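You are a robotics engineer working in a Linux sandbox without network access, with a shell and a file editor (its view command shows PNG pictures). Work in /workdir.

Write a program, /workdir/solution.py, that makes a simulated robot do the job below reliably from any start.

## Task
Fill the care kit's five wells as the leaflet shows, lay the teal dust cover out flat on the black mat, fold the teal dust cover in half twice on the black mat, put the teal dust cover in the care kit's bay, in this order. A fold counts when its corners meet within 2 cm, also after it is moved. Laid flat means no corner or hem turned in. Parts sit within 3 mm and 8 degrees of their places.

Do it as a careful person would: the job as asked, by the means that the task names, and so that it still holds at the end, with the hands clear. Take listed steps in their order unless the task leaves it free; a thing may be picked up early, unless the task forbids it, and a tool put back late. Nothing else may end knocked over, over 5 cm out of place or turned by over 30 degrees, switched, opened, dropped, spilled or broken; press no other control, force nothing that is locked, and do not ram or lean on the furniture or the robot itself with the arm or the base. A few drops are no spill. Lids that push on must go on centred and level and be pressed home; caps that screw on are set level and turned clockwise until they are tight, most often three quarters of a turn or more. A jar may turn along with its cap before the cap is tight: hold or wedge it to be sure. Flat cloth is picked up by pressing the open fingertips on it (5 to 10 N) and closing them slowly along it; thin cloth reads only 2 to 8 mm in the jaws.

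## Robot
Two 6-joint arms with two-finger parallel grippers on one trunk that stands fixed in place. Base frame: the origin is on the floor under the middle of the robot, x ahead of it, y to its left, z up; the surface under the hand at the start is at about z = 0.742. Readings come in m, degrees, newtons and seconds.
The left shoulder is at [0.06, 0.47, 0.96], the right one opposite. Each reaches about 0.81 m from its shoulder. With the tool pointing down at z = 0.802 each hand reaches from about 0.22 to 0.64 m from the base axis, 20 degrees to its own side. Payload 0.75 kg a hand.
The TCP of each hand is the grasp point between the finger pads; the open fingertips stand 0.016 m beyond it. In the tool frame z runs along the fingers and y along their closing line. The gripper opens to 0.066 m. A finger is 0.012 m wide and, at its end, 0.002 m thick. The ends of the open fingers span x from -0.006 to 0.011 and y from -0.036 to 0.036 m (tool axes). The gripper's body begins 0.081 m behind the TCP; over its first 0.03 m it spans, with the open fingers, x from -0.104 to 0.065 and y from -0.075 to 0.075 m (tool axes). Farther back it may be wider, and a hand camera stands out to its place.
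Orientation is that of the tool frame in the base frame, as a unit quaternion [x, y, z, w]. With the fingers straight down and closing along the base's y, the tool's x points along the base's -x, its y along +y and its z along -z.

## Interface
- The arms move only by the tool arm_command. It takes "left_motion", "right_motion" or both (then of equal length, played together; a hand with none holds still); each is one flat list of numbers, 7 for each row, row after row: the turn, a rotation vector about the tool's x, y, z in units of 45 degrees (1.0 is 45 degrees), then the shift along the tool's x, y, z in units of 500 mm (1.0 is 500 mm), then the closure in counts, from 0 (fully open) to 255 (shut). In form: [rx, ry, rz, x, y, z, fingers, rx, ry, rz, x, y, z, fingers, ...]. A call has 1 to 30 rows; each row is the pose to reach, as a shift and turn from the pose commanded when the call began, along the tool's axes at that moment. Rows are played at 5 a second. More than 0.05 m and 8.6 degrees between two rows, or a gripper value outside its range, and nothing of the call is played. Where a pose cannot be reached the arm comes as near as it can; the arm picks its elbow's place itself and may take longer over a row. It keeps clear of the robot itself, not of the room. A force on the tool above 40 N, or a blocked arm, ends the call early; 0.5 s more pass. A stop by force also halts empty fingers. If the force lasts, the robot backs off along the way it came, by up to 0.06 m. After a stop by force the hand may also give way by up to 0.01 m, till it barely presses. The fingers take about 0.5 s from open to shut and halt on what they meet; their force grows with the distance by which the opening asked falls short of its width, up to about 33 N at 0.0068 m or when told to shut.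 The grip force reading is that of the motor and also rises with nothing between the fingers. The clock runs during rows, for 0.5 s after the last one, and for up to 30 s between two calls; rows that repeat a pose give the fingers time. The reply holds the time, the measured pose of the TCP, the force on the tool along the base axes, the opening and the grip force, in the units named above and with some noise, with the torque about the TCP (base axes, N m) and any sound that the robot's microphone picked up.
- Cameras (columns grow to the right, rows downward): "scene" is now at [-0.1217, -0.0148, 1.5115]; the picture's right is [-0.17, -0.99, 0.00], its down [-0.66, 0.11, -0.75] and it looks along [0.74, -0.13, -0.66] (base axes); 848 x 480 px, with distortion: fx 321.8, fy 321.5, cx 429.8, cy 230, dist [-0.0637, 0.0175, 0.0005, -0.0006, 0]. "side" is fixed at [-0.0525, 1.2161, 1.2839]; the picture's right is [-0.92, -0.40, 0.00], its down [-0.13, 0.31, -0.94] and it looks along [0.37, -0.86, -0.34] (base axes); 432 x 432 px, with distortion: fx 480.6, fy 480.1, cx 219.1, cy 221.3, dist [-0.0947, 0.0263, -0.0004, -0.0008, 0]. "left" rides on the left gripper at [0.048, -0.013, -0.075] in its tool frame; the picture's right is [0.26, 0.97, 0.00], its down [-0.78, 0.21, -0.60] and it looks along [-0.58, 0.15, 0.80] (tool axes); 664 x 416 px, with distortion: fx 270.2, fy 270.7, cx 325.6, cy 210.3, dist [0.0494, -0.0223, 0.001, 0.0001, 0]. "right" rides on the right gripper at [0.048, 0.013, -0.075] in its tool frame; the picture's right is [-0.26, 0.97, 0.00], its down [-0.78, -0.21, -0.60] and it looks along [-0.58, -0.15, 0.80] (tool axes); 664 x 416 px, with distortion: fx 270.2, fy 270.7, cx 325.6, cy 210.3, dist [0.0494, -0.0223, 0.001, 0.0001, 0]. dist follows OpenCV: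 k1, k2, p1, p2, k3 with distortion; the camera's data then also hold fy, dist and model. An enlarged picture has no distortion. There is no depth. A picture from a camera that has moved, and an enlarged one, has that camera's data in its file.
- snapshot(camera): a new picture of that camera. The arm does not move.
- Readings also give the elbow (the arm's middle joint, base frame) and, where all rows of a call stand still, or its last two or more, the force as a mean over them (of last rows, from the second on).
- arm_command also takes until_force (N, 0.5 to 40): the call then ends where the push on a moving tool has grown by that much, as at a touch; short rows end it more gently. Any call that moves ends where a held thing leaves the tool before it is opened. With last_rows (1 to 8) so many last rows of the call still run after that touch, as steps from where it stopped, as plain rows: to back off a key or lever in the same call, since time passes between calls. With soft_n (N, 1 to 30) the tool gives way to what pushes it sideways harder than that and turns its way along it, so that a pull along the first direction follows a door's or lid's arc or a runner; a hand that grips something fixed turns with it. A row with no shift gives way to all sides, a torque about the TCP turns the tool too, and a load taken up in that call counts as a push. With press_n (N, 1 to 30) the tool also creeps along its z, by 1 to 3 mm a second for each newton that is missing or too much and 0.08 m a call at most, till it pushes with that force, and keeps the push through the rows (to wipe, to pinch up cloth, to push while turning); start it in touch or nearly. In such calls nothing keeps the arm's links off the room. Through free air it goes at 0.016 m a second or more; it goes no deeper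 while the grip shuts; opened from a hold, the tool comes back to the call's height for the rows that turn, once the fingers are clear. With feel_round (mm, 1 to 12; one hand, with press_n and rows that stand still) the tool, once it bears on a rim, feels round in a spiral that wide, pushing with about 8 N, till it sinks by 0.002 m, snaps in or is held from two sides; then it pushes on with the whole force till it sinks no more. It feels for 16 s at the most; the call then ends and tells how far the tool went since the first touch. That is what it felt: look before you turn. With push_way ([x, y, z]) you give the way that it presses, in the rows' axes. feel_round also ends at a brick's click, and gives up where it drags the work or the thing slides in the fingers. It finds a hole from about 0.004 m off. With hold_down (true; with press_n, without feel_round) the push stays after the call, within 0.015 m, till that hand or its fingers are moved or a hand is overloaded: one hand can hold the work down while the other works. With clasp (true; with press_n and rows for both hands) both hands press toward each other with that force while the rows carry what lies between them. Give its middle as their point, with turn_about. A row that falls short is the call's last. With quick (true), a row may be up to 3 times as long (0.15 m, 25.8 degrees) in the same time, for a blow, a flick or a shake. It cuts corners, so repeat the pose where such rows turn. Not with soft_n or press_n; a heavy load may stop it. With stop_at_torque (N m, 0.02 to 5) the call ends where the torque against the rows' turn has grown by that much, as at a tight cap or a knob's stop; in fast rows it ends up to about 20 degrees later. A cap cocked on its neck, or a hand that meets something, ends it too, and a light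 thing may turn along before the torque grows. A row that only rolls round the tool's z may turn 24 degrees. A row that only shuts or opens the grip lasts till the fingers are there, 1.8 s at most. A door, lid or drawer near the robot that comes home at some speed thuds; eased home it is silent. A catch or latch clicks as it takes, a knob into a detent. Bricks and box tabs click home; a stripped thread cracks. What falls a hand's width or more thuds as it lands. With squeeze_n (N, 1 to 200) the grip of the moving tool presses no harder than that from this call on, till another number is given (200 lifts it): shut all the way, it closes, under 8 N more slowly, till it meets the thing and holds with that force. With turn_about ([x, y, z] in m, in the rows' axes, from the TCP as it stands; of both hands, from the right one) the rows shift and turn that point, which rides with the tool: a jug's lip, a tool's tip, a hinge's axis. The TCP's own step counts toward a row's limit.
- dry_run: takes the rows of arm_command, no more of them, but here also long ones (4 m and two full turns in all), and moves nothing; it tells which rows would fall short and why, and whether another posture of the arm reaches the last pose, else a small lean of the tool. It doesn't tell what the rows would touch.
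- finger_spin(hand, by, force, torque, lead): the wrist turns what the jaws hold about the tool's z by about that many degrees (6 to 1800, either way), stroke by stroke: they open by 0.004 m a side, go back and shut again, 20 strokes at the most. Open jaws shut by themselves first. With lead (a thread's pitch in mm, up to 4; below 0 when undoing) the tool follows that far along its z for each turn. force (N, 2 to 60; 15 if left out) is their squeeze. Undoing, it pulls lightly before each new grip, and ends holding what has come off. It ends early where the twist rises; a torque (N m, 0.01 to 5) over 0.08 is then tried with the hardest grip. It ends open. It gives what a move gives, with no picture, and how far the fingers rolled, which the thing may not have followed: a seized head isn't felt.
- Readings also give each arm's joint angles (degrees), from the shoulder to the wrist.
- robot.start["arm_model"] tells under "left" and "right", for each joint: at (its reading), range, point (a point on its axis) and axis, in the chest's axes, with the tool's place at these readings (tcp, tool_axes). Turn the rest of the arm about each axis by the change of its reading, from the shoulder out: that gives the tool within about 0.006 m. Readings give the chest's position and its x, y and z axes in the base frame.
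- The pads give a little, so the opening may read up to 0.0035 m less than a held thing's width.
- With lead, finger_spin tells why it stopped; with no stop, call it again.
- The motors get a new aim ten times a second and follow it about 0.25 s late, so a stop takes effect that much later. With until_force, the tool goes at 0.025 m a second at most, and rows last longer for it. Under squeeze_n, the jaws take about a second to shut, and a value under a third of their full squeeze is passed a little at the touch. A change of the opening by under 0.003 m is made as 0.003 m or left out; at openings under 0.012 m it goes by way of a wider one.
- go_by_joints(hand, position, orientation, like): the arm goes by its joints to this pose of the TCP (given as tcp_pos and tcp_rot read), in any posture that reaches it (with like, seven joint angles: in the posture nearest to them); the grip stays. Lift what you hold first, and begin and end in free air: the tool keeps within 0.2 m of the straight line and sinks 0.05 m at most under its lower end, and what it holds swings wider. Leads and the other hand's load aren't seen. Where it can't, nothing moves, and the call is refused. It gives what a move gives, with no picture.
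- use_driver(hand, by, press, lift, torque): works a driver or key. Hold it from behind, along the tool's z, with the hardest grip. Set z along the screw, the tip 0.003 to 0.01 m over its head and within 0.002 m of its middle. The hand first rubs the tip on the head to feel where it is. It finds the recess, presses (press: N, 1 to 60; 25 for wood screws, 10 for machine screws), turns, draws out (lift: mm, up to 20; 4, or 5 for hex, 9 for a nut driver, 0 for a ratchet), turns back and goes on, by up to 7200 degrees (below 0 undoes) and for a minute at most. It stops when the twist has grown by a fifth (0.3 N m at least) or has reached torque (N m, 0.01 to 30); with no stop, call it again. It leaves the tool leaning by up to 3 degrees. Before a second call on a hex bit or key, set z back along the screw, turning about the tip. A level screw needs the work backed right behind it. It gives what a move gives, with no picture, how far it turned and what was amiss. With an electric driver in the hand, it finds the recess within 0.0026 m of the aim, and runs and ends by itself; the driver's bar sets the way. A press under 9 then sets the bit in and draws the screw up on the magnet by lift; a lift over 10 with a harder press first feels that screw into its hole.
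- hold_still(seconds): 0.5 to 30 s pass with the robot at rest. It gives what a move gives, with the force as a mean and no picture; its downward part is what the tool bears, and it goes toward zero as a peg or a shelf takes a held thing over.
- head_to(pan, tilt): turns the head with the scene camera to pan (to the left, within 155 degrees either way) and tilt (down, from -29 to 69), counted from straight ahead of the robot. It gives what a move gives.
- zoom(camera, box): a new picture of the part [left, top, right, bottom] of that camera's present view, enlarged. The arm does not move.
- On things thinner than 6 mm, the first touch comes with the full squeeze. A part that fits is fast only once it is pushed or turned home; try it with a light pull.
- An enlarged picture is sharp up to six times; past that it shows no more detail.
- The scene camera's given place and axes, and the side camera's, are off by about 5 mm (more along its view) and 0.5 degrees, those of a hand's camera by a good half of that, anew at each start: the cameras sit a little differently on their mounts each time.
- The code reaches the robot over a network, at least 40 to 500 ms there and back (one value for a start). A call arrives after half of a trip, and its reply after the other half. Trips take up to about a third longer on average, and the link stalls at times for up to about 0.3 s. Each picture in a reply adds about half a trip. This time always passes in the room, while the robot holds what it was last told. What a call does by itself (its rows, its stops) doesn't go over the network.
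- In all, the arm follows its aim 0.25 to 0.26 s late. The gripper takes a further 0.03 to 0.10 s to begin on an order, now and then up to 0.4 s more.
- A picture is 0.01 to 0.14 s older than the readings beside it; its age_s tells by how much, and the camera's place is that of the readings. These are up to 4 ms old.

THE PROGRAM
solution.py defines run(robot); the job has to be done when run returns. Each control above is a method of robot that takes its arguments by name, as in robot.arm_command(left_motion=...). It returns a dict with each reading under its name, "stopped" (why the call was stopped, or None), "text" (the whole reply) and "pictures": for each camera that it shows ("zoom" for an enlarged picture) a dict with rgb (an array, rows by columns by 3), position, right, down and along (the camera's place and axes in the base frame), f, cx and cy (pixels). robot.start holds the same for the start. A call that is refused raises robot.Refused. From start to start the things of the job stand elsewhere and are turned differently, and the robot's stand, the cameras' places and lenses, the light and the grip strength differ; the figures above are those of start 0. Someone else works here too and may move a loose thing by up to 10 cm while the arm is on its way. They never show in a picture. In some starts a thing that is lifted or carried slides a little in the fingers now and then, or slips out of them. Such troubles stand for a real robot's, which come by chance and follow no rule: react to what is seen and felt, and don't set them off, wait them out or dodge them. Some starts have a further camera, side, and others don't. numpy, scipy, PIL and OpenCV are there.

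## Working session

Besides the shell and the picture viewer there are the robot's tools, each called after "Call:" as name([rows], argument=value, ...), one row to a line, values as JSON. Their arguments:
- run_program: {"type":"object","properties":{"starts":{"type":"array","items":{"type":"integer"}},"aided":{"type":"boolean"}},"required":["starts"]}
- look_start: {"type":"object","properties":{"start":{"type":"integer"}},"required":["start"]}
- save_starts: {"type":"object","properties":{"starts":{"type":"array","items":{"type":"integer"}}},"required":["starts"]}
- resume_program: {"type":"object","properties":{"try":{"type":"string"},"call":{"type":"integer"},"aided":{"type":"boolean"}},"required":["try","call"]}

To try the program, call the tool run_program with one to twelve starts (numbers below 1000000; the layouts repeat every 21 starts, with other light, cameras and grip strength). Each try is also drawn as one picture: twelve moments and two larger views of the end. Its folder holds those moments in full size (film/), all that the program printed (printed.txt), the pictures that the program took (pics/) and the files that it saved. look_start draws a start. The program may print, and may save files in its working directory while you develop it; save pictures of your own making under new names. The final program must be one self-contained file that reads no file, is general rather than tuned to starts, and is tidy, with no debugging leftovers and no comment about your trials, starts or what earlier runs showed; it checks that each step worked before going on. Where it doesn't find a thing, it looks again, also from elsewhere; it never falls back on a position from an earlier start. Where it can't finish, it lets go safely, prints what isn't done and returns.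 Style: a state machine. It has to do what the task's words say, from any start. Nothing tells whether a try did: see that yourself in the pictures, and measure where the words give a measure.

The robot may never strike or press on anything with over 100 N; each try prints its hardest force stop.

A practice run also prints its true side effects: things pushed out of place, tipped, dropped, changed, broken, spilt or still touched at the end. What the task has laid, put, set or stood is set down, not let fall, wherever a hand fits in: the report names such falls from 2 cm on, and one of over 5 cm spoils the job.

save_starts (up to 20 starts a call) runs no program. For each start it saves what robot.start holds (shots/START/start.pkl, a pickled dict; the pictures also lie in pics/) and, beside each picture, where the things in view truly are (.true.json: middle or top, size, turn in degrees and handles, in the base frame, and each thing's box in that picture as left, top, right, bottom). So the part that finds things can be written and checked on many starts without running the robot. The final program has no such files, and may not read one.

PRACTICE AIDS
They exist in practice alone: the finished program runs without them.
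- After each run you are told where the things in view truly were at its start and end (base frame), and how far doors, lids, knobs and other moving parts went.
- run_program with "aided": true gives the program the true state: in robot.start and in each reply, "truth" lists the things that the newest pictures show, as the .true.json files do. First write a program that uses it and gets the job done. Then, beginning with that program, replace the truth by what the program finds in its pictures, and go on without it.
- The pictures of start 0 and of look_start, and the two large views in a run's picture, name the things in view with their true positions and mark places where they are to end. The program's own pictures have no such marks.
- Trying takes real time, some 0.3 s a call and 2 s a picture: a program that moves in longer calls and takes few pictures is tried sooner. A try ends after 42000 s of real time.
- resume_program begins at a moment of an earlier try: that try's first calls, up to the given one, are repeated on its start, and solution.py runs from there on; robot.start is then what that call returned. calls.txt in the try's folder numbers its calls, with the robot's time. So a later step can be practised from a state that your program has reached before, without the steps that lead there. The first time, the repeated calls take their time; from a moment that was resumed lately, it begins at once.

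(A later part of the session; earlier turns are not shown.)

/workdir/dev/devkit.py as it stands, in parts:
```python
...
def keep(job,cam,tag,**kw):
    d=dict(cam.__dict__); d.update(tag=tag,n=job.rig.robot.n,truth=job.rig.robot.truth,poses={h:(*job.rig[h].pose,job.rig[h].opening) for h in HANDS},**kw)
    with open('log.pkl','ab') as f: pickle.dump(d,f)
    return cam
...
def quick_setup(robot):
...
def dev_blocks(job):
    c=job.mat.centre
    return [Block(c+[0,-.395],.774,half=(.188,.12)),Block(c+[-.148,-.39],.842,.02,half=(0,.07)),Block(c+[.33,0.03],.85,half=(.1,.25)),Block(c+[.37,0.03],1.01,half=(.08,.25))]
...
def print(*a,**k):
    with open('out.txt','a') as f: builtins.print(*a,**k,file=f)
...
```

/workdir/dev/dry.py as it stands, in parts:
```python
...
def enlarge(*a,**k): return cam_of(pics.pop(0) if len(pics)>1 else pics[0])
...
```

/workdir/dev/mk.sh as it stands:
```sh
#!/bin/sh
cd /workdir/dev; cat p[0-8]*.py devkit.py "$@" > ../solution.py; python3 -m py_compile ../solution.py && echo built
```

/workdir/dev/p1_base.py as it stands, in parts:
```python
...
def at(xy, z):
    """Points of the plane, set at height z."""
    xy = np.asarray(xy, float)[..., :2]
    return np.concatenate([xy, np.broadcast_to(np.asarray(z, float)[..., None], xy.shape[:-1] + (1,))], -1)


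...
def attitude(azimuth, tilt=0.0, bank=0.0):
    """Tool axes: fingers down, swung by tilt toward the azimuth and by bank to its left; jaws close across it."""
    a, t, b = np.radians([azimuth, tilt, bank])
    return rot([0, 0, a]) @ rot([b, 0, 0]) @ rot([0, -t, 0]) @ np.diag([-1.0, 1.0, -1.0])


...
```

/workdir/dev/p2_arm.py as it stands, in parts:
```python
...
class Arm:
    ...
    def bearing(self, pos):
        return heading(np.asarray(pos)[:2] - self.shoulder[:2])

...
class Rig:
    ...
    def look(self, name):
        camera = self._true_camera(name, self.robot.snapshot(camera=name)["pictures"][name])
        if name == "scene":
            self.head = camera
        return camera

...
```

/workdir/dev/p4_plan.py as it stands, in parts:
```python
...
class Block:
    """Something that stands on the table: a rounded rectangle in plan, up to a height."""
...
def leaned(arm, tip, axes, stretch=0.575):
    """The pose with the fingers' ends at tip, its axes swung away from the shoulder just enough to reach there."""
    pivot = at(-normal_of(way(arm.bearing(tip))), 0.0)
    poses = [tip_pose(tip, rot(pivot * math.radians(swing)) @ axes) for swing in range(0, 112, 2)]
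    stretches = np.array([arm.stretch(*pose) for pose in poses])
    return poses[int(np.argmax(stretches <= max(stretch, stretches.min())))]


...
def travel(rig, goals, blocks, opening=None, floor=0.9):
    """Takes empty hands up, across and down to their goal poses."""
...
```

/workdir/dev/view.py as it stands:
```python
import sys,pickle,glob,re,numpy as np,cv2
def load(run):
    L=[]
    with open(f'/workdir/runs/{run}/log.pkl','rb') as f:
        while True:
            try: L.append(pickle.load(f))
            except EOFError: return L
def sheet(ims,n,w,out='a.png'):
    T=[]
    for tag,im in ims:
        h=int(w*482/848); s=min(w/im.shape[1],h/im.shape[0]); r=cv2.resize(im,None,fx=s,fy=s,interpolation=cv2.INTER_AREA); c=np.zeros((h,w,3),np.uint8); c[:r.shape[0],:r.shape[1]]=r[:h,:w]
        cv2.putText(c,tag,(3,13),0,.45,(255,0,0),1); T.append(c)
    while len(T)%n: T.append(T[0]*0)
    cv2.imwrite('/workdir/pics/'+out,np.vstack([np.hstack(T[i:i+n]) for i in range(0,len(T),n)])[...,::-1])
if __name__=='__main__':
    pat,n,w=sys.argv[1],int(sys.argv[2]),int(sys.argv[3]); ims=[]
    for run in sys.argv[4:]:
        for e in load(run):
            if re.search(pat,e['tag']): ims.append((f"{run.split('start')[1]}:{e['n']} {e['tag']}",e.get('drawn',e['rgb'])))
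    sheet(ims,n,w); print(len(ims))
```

View /workdir/pics/a.png

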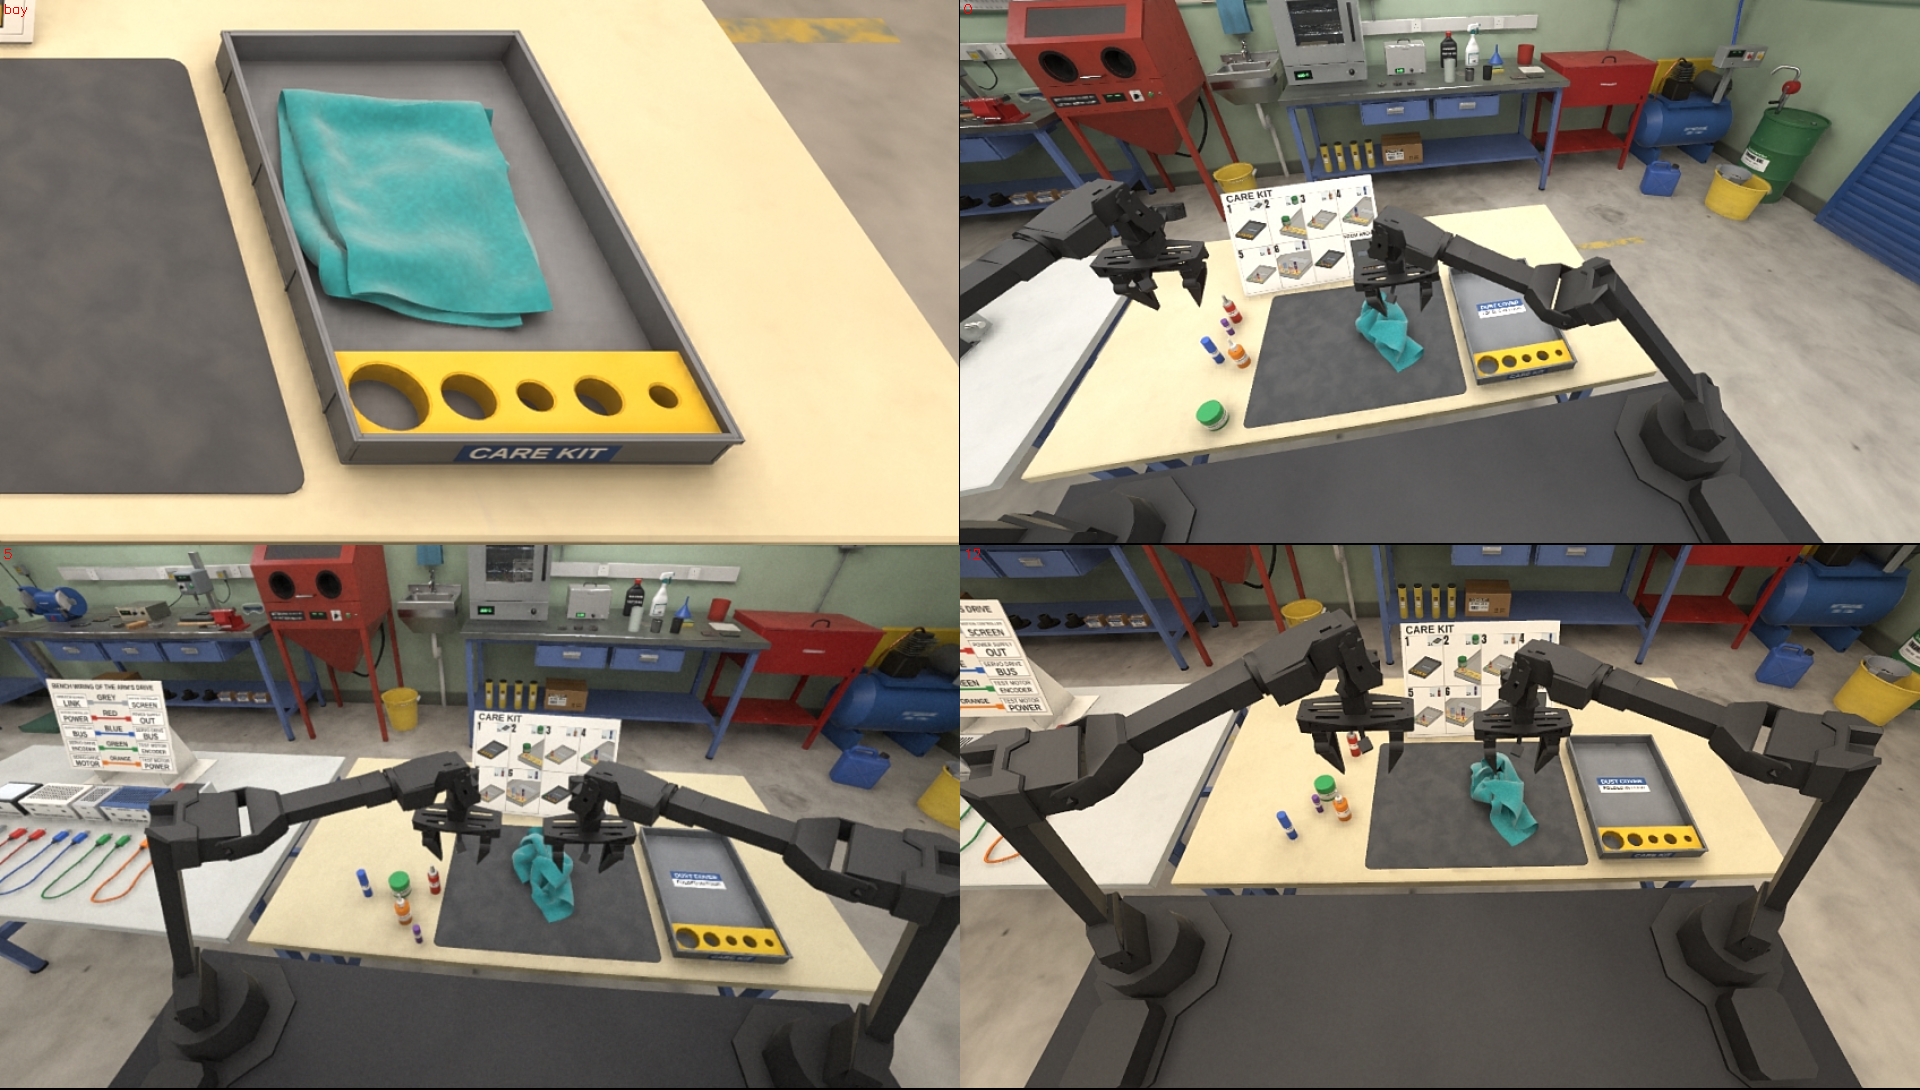

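```bash
cd /workdir/dev; cat > exp14.py <<'EOF'
def run(robot):
    global JOB
    spy,job,rig=quick_setup(robot); JOB=job; c=job.mat.centre; job.blocks=dev_blocks(job)
    try:
        keep(job,rig.head,'head')
        keep(job,rig.enlarge(np.array([[x,c[1]+y,z] for x in (.25,.76) for y in (.22,.66) for z in (.74,.84)])),'items')
        keep(job,rig.enlarge(np.array([[x,c[1]+y,z] for x in (.25,.72) for y in (-.22,-.6) for z in (.74,.84)])),'kit')
        T={t['name'].split()[-1]:np.array(t['centre']) for t in robot.start['truth'] if t['name'].split()[-1] in('tub','bottle','tube','gun','vial')}
        blocks=[Block(p,.84,.03) for p in T.values()]
        for k,(n,p) in enumerate(T.items()):
            keep(job,rig.enlarge(np.array([p+[0,.04,.06],p-[0,.04,.06]])),'zoom'+n)
            a=rig['left']; r=rig['right']; w=np.array([.332,c[1]-.31-.04*k])
            travel(rig,{'left':leaned(a,at(p,.865),attitude(a.bearing(p)+(k-2)*25,10)),'right':leaned(r,at(w,.80+.025*k),attitude(90 if k<3 else 0,10))},[],.05,floor=.87)
            keep(job,rig.look('left'),'hand'+n); keep(job,rig.look('right'),'wells%d'%k)
    except Exception:
        import traceback; print(traceback.format_exc())
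EOF
./mk.sh exp14.py
```

```text
built
```

Call:
run_program(starts=[0,1,2,3,5,6,9,12], aided=true)

```text
start 0: the program ran to its end; ended at 29 s after 29 calls; force stops 0; side effects: none; picture: runs/025_start0/film.png
truly, at the start (base frame, m): small grease tub middle [0.309, 0.429, 0.764], turned 64.0 degrees; oil dropper bottle middle [0.455, 0.404, 0.789], turned -153.0 degrees; spare tap tube middle [0.472, 0.466, 0.784], turned -106.0 degrees; push grease gun middle [0.605, 0.455, 0.789], turned 47.0 degrees; fuse vial middle [0.557, 0.459, 0.768], turned -100.0 degrees; teal dust cover middle [0.506, 0.051, 0.767], its own corners [[0.529, 0.1, 0.743], [0.612, 0.043, 0.744], [0.464, 0.088, 0.779], [0.361, 0.024, 0.743]], 18% lying open; black mat top [0.48, 0.12, 0.742], turned -90.0 degrees; care kit's bay top [0.515, -0.275, 0.744], turned -90.0 degrees; care kit case middle [0.482, -0.275, 0.757], turned -90.0 degrees
truly, at the end (base frame, m): small grease tub middle [0.309, 0.429, 0.764], turned 64.0 degrees; oil dropper bottle middle [0.455, 0.404, 0.789], turned -153.0 degrees; spare tap tube middle [0.472, 0.466, 0.784], turned -106.0 degrees; push grease gun middle [0.605, 0.455, 0.789], turned 47.0 degrees; fuse vial middle [0.557, 0.459, 0.768], turned -100.0 degrees; teal dust cover middle [0.506, 0.051, 0.767], its own corners [[0.529, 0.1, 0.743], [0.612, 0.043, 0.744], [0.464, 0.088, 0.779], [0.361, 0.024, 0.743]], 18% lying open; black mat top [0.48, 0.12, 0.742], turned -90.0 degrees; care kit's bay top [0.515, -0.275, 0.744], turned -90.0 degrees; care kit case middle [0.482, -0.275, 0.757], turned -90.0 degrees; care kit leaflet middle [0.797, 0.247, 0.873], turned -87.0 degrees

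start 1: the program ran to its end; ended at 34 s after 29 calls; force stops 0; side effects: none; picture: runs/025_start1/film.png
truly, at the start (base frame, m): small grease tub middle [0.551, 0.331, 0.765], turned -171.0 degrees; oil dropper bottle middle [0.507, 0.396, 0.789], turned 150.0 degrees; spare tap tube middle [0.313, 0.494, 0.784], turned -66.0 degrees; push grease gun middle [0.388, 0.386, 0.789], turned -175.0 degrees; fuse vial middle [0.573, 0.502, 0.768], turned -5.0 degrees; teal dust cover middle [0.497, 0.06, 0.762], its own corners [[0.512, 0.115, 0.743], [0.608, 0.097, 0.743], [0.414, 0.062, 0.754], [0.345, 0.026, 0.743]], 21% lying open; black mat top [0.48, 0.07, 0.742], turned -90.0 degrees; care kit's bay top [0.515, -0.325, 0.744], turned -90.0 degrees; care kit case middle [0.482, -0.325, 0.757], turned -90.0 degrees
truly, at the end (base frame, m): small grease tub middle [0.551, 0.331, 0.765], turned -171.0 degrees; oil dropper bottle middle [0.507, 0.396, 0.789], turned 150.0 degrees; spare tap tube middle [0.313, 0.494, 0.784], turned -66.0 degrees; push grease gun middle [0.388, 0.386, 0.789], turned -175.0 degrees; fuse vial middle [0.573, 0.502, 0.768], turned -5.0 degrees; teal dust cover middle [0.497, 0.06, 0.762], its own corners [[0.512, 0.115, 0.743], [0.608, 0.097, 0.743], [0.414, 0.062, 0.754], [0.345, 0.026, 0.743]], 21% lying open; black mat top [0.48, 0.07, 0.742], turned -90.0 degrees; care kit's bay top [0.515, -0.325, 0.744], turned -90.0 degrees; care kit case middle [0.482, -0.325, 0.757], turned -90.0 degrees; care kit leaflet middle [0.819, 0.191, 0.873], turned -93.0 degrees

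start 2: the program ran to its end; ended at 37 s after 29 calls; force stops 0; side effects: none; picture: runs/025_start2/film.png
truly, at the start (base frame, m): small grease tub middle [0.314, 0.096, 0.764], turned -86.0 degrees; oil dropper bottle middle [0.376, 0.255, 0.789], turned -178.0 degrees; spare tap tube middle [0.378, 0.164, 0.784], turned -102.0 degrees; push grease gun middle [0.469, 0.33, 0.789], turned 18.0 degrees; fuse vial middle [0.549, 0.128, 0.768], turned 152.0 degrees; teal dust cover middle [0.489, -0.123, 0.767], its own corners [[0.524, -0.077, 0.743], [0.592, -0.155, 0.743], [0.504, -0.099, 0.806], [0.324, -0.089, 0.743]], 21% lying open; black mat top [0.48, -0.18, 0.742], turned -90.0 degrees; care kit's bay top [0.515, -0.575, 0.744], turned -90.0 degrees; care kit case middle [0.482, -0.575, 0.757], turned -90.0 degrees; care kit leaflet middle [0.801, -0.129, 0.873], turned -92.0 degrees
truly, at the end (base frame, m): small grease tub middle [0.314, 0.096, 0.764], turned -86.0 degrees; oil dropper bottle middle [0.376, 0.255, 0.789], turned -178.0 degrees; spare tap tube middle [0.378, 0.164, 0.784], turned -102.0 degrees; push grease gun middle [0.469, 0.33, 0.789], turned 18.0 degrees; fuse vial middle [0.549, 0.128, 0.768], turned 152.0 degrees; teal dust cover middle [0.489, -0.123, 0.767], its own corners [[0.524, -0.077, 0.743], [0.592, -0.155, 0.743], [0.504, -0.099, 0.806], [0.324, -0.089, 0.743]], 21% lying open; black mat top [0.48, -0.18, 0.742], turned -90.0 degrees; care kit's bay top [0.515, -0.575, 0.744], turned -90.0 degrees; care kit case middle [0.482, -0.575, 0.757], turned -90.0 degrees; care kit leaflet middle [0.801, -0.129, 0.873], turned -92.0 degrees

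start 3: the program ran to its end; ended at 31 s after 29 calls; force stops 0; side effects: none; picture: runs/025_start3/film.png
truly, at the start (base frame, m): small grease tub middle [0.44, 0.466, 0.764], turned 74.0 degrees; oil dropper bottle middle [0.327, 0.223, 0.789], turned 61.0 degrees; spare tap tube middle [0.359, 0.294, 0.784], turned -77.0 degrees; push grease gun middle [0.532, 0.251, 0.789], turned 36.0 degrees; fuse vial middle [0.407, 0.275, 0.768], turned -98.0 degrees; teal dust cover middle [0.46, -0.152, 0.767], its own corners [[0.502, -0.112, 0.743], [0.579, -0.156, 0.743], [0.43, -0.1, 0.767], [0.304, -0.143, 0.743]], 20% lying open; black mat top [0.48, -0.08, 0.742], turned -90.0 degrees; care kit's bay top [0.515, -0.475, 0.744], turned -90.0 degrees
truly, at the end (base frame, m): small grease tub middle [0.44, 0.466, 0.764], turned 74.0 degrees; oil dropper bottle middle [0.327, 0.223, 0.789], turned 61.0 degrees; spare tap tube middle [0.359, 0.294, 0.784], turned -77.0 degrees; push grease gun middle [0.532, 0.251, 0.789], turned 36.0 degrees; fuse vial middle [0.407, 0.275, 0.768], turned -98.0 degrees; teal dust cover middle [0.46, -0.152, 0.767], its own corners [[0.502, -0.112, 0.743], [0.579, -0.156, 0.743], [0.43, -0.1, 0.767], [0.304, -0.143, 0.743]], 20% lying open; black mat top [0.48, -0.08, 0.742], turned -90.0 degrees; care kit's bay top [0.515, -0.475, 0.744], turned -90.0 degrees; care kit case middle [0.482, -0.475, 0.757], turned -90.0 degrees

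start 5: the program ran to its end; ended at 27 s after 29 calls; force stops 0; side effects: none; picture: runs/025_start5/film.png
truly, at the start (base frame, m): small grease tub middle [0.421, 0.277, 0.764], turned -158.0 degrees; oil dropper bottle middle [0.341, 0.247, 0.789], turned -169.0 degrees; spare tap tube middle [0.401, 0.357, 0.784], turned -85.0 degrees; push grease gun middle [0.429, 0.191, 0.789], turned 27.0 degrees; fuse vial middle [0.29, 0.202, 0.768], turned -23.0 degrees; teal dust cover middle [0.522, -0.07, 0.766], its own corners [[0.559, -0.017, 0.743], [0.627, -0.089, 0.743], [0.496, -0.043, 0.797], [0.359, -0.088, 0.743]], 21% lying open; black mat top [0.48, -0.08, 0.742], turned -90.0 degrees; care kit's bay top [0.515, -0.475, 0.744], turned -90.0 degrees; care kit case middle [0.482, -0.475, 0.757], turned -90.0 degrees
truly, at the end (base frame, m): small grease tub middle [0.421, 0.277, 0.764], turned -158.0 degrees; oil dropper bottle middle [0.341, 0.247, 0.789], turned -169.0 degrees; spare tap tube middle [0.401, 0.357, 0.784], turned -85.0 degrees; push grease gun middle [0.429, 0.191, 0.789], turned 27.0 degrees; fuse vial middle [0.29, 0.202, 0.768], turned -23.0 degrees; teal dust cover middle [0.522, -0.07, 0.766], its own corners [[0.559, -0.017, 0.743], [0.627, -0.089, 0.743], [0.496, -0.043, 0.797], [0.359, -0.088, 0.743]], 21% lying open; black mat top [0.48, -0.08, 0.742], turned -90.0 degrees; care kit's bay top [0.515, -0.475, 0.744], turned -90.0 degrees; care kit case middle [0.482, -0.475, 0.757], turned -90.0 degrees

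start 6: the program ran to its end; ended at 33 s after 29 calls; force stops 0; side effects: none; picture: runs/025_start6/film.png
truly, at the start (base frame, m): small grease tub middle [0.476, 0.448, 0.764], turned -158.0 degrees; oil dropper bottle middle [0.375, 0.445, 0.789], turned -63.0 degrees; spare tap tube middle [0.349, 0.532, 0.784], turned -112.0 degrees; push grease gun middle [0.523, 0.556, 0.789], turned 86.0 degrees; fuse vial middle [0.319, 0.467, 0.768], turned -177.0 degrees; teal dust cover middle [0.497, 0.111, 0.766], its own corners [[0.535, 0.154, 0.743], [0.608, 0.08, 0.745], [0.532, 0.127, 0.809], [0.351, 0.154, 0.743]], 18% lying open; black mat top [0.48, 0.12, 0.742], turned -90.0 degrees; care kit's bay top [0.515, -0.275, 0.744], turned -90.0 degrees; care kit case middle [0.482, -0.275, 0.757], turned -90.0 degrees
truly, at the end (base frame, m): small grease tub middle [0.476, 0.448, 0.764], turned -158.0 degrees; oil dropper bottle middle [0.375, 0.445, 0.789], turned -63.0 degrees; spare tap tube middle [0.349, 0.532, 0.784], turned -112.0 degrees; push grease gun middle [0.523, 0.556, 0.789], turned 86.0 degrees; fuse vial middle [0.319, 0.467, 0.768], turned -177.0 degrees; teal dust cover middle [0.497, 0.111, 0.766], its own corners [[0.535, 0.154, 0.743], [0.608, 0.08, 0.745], [0.532, 0.127, 0.809], [0.351, 0.154, 0.743]], 18% lying open; care kit's bay top [0.515, -0.275, 0.744], turned -90.0 degrees; care kit case middle [0.482, -0.275, 0.757], turned -90.0 degrees

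start 9: the program ran to its end; ended at 36 s after 29 calls; force stops 0; side effects: none; picture: runs/025_start9/film.png
truly, at the start (base frame, m): small grease tub middle [0.562, 0.521, 0.764], turned -133.0 degrees; oil dropper bottle middle [0.638, 0.433, 0.789], turned -114.0 degrees; spare tap tube middle [0.364, 0.471, 0.784], turned -114.0 degrees; push grease gun middle [0.297, 0.509, 0.789], turned -42.0 degrees; fuse vial middle [0.58, 0.452, 0.768], turned -174.0 degrees; teal dust cover middle [0.523, 0.168, 0.766], its own corners [[0.565, 0.214, 0.743], [0.634, 0.138, 0.743], [0.53, 0.21, 0.81], [0.359, 0.206, 0.743]], 21% lying open; black mat top [0.48, 0.12, 0.742], turned -90.0 degrees; care kit's bay top [0.515, -0.275, 0.744], turned -90.0 degrees; care kit case middle [0.482, -0.275, 0.757], turned -90.0 degrees
truly, at the end (base frame, m): small grease tub middle [0.562, 0.521, 0.764], turned -133.0 degrees; oil dropper bottle middle [0.638, 0.433, 0.789], turned -114.0 degrees; spare tap tube middle [0.364, 0.471, 0.784], turned -114.0 degrees; push grease gun middle [0.297, 0.509, 0.789], turned -42.0 degrees; fuse vial middle [0.58, 0.452, 0.768], turned -174.0 degrees; teal dust cover middle [0.523, 0.168, 0.766], its own corners [[0.565, 0.214, 0.743], [0.634, 0.138, 0.743], [0.53, 0.21, 0.81], [0.359, 0.206, 0.743]], 21% lying open; black mat top [0.48, 0.12, 0.742], turned -90.0 degrees; care kit's bay top [0.515, -0.275, 0.744], turned -90.0 degrees; care kit case middle [0.482, -0.275, 0.757], turned -90.0 degrees; care kit leaflet middle [0.832, 0.254, 0.873], turned -101.0 degrees

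start 12: the program ran to its end; ended at 40 s after 29 calls; force stops 0; side effects: none; picture: runs/025_start12/film.png
truly, at the start (base frame, m): small grease tub middle [0.497, 0.286, 0.764], turned -96.0 degrees; oil dropper bottle middle [0.426, 0.233, 0.789], turned -78.0 degrees; spare tap tube middle [0.369, 0.347, 0.784], turned -106.0 degrees; push grease gun middle [0.641, 0.233, 0.789], turned -95.0 degrees; fuse vial middle [0.444, 0.296, 0.768], turned 12.0 degrees; teal dust cover middle [0.49, -0.142, 0.766], its own corners [[0.509, -0.081, 0.743], [0.598, -0.139, 0.743], [0.477, -0.097, 0.805], [0.331, -0.162, 0.743]], 20% lying open; black mat top [0.48, -0.08, 0.742], turned -90.0 degrees; care kit's bay top [0.515, -0.475, 0.744], turned -90.0 degrees; care kit case middle [0.482, -0.475, 0.757], turned -90.0 degrees
truly, at the end (base frame, m): small grease tub middle [0.497, 0.286, 0.764], turned -96.0 degrees; oil dropper bottle middle [0.426, 0.233, 0.789], turned -78.0 degrees; spare tap tube middle [0.369, 0.347, 0.784], turned -106.0 degrees; push grease gun middle [0.641, 0.233, 0.789], turned -95.0 degrees; fuse vial middle [0.444, 0.296, 0.768], turned 12.0 degrees; teal dust cover middle [0.49, -0.142, 0.766], its own corners [[0.509, -0.081, 0.743], [0.598, -0.139, 0.743], [0.477, -0.097, 0.805], [0.331, -0.162, 0.743]], 20% lying open; black mat top [0.48, -0.08, 0.742], turned -90.0 degrees; care kit's bay top [0.515, -0.475, 0.744], turned -90.0 degrees; care kit case middle [0.482, -0.475, 0.757], turned -90.0 degrees
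```

```bash
cd /workdir; cat runs/025*/out.txt | head; python3 dev/view.py '.' 5 400 025_start0 025_start5
```

```text
36cat: 'runs/025*/out.txt': No such file or directory
```

```bash
cd /workdir; ls dev runs | head -100; wc -l dev/*.py
```

```text
dev:
004_start0.pkl
004_start3.pkl
a1.py
a2.py
a3.py
a4.py
a5.py
a6.py
a7.py
cache
devkit.py
drawc.py
dry.py
edge0.py
exp1.py
exp10.py
exp11.py
exp12.py
exp13.py
exp14.py
exp2.py
exp3.py
exp4.py
exp5.py
exp6.py
exp7.py
exp8.py
exp9.py
kin0.py
lib0.py
mk.sh
mock.py
mock10.py
mock13.py
mock8.py
mock9.py
off.py
old
p1_base.py
p2_arm.py
p3_survey.py
p4_plan.py
p6_cloth.py
p7_pinch.py
p8_job.py
p8b.txt
run10.py
run8.py
run9.py
t.py
view.py
vis0.py

runs:
003_start0
004_start0
004_start3
005_start0
005_start1
005_start2
005_start5
006_start0
006_start1
006_start12
006_start2
006_start3
006_start5
006_start6
006_start9
007_start6
008_start6
009_start6
010_start6
011_start6
012_start0
012_start1
012_start12
012_start2
012_start3
012_start5
012_start6
012_start9
013_start3
014_start3
015_start3
016_start3
017_start3
018_start3
019_start3
020_start3
021_start3
022_start3
023_start3
024_start3
025_start0
025_start1
025_start12
025_start2
025_start3
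    12 dev/a1.py
    19 dev/a2.py
    30 dev/a3.py
    25 dev/a4.py
    41 dev/a5.py
    20 dev/a6.py
    22 dev/a7.py
   119 dev/devkit.py
    18 dev/drawc.py
    18 dev/dry.py
    41 dev/edge0.py
    29 dev/exp1.py
   117 dev/exp10.py
    41 dev/exp11.py
    54 dev/exp12.py
    85 dev/exp13.py
    16 dev/exp14.py
    34 dev/exp2.py
    41 dev/exp3.py
    50 dev/exp4.py
    43 dev/exp5.py
     7 dev/exp6.py
    44 dev/exp7.py
    85 dev/exp8.py
   121 dev/exp9.py
    20 dev/kin0.py
    40 dev/lib0.py
    74 dev/mock.py
    24 dev/mock10.py
    21 dev/mock13.py
    24 dev/mock8.py
    24 dev/mock9.py
    13 dev/off.py
   166 dev/p1_base.py
   311 dev/p2_arm.py
   181 dev/p3_survey.py
   114 dev/p4_plan.py
   135 dev/p6_cloth.py
   159 dev/p7_pinch.py
   306 dev/p8_job.py
    19 dev/run10.py
    11 dev/run8.py
    12 dev/run9.py
    14 dev/t.py
    20 dev/view.py
    37 dev/vis0.py
  2857 total
```

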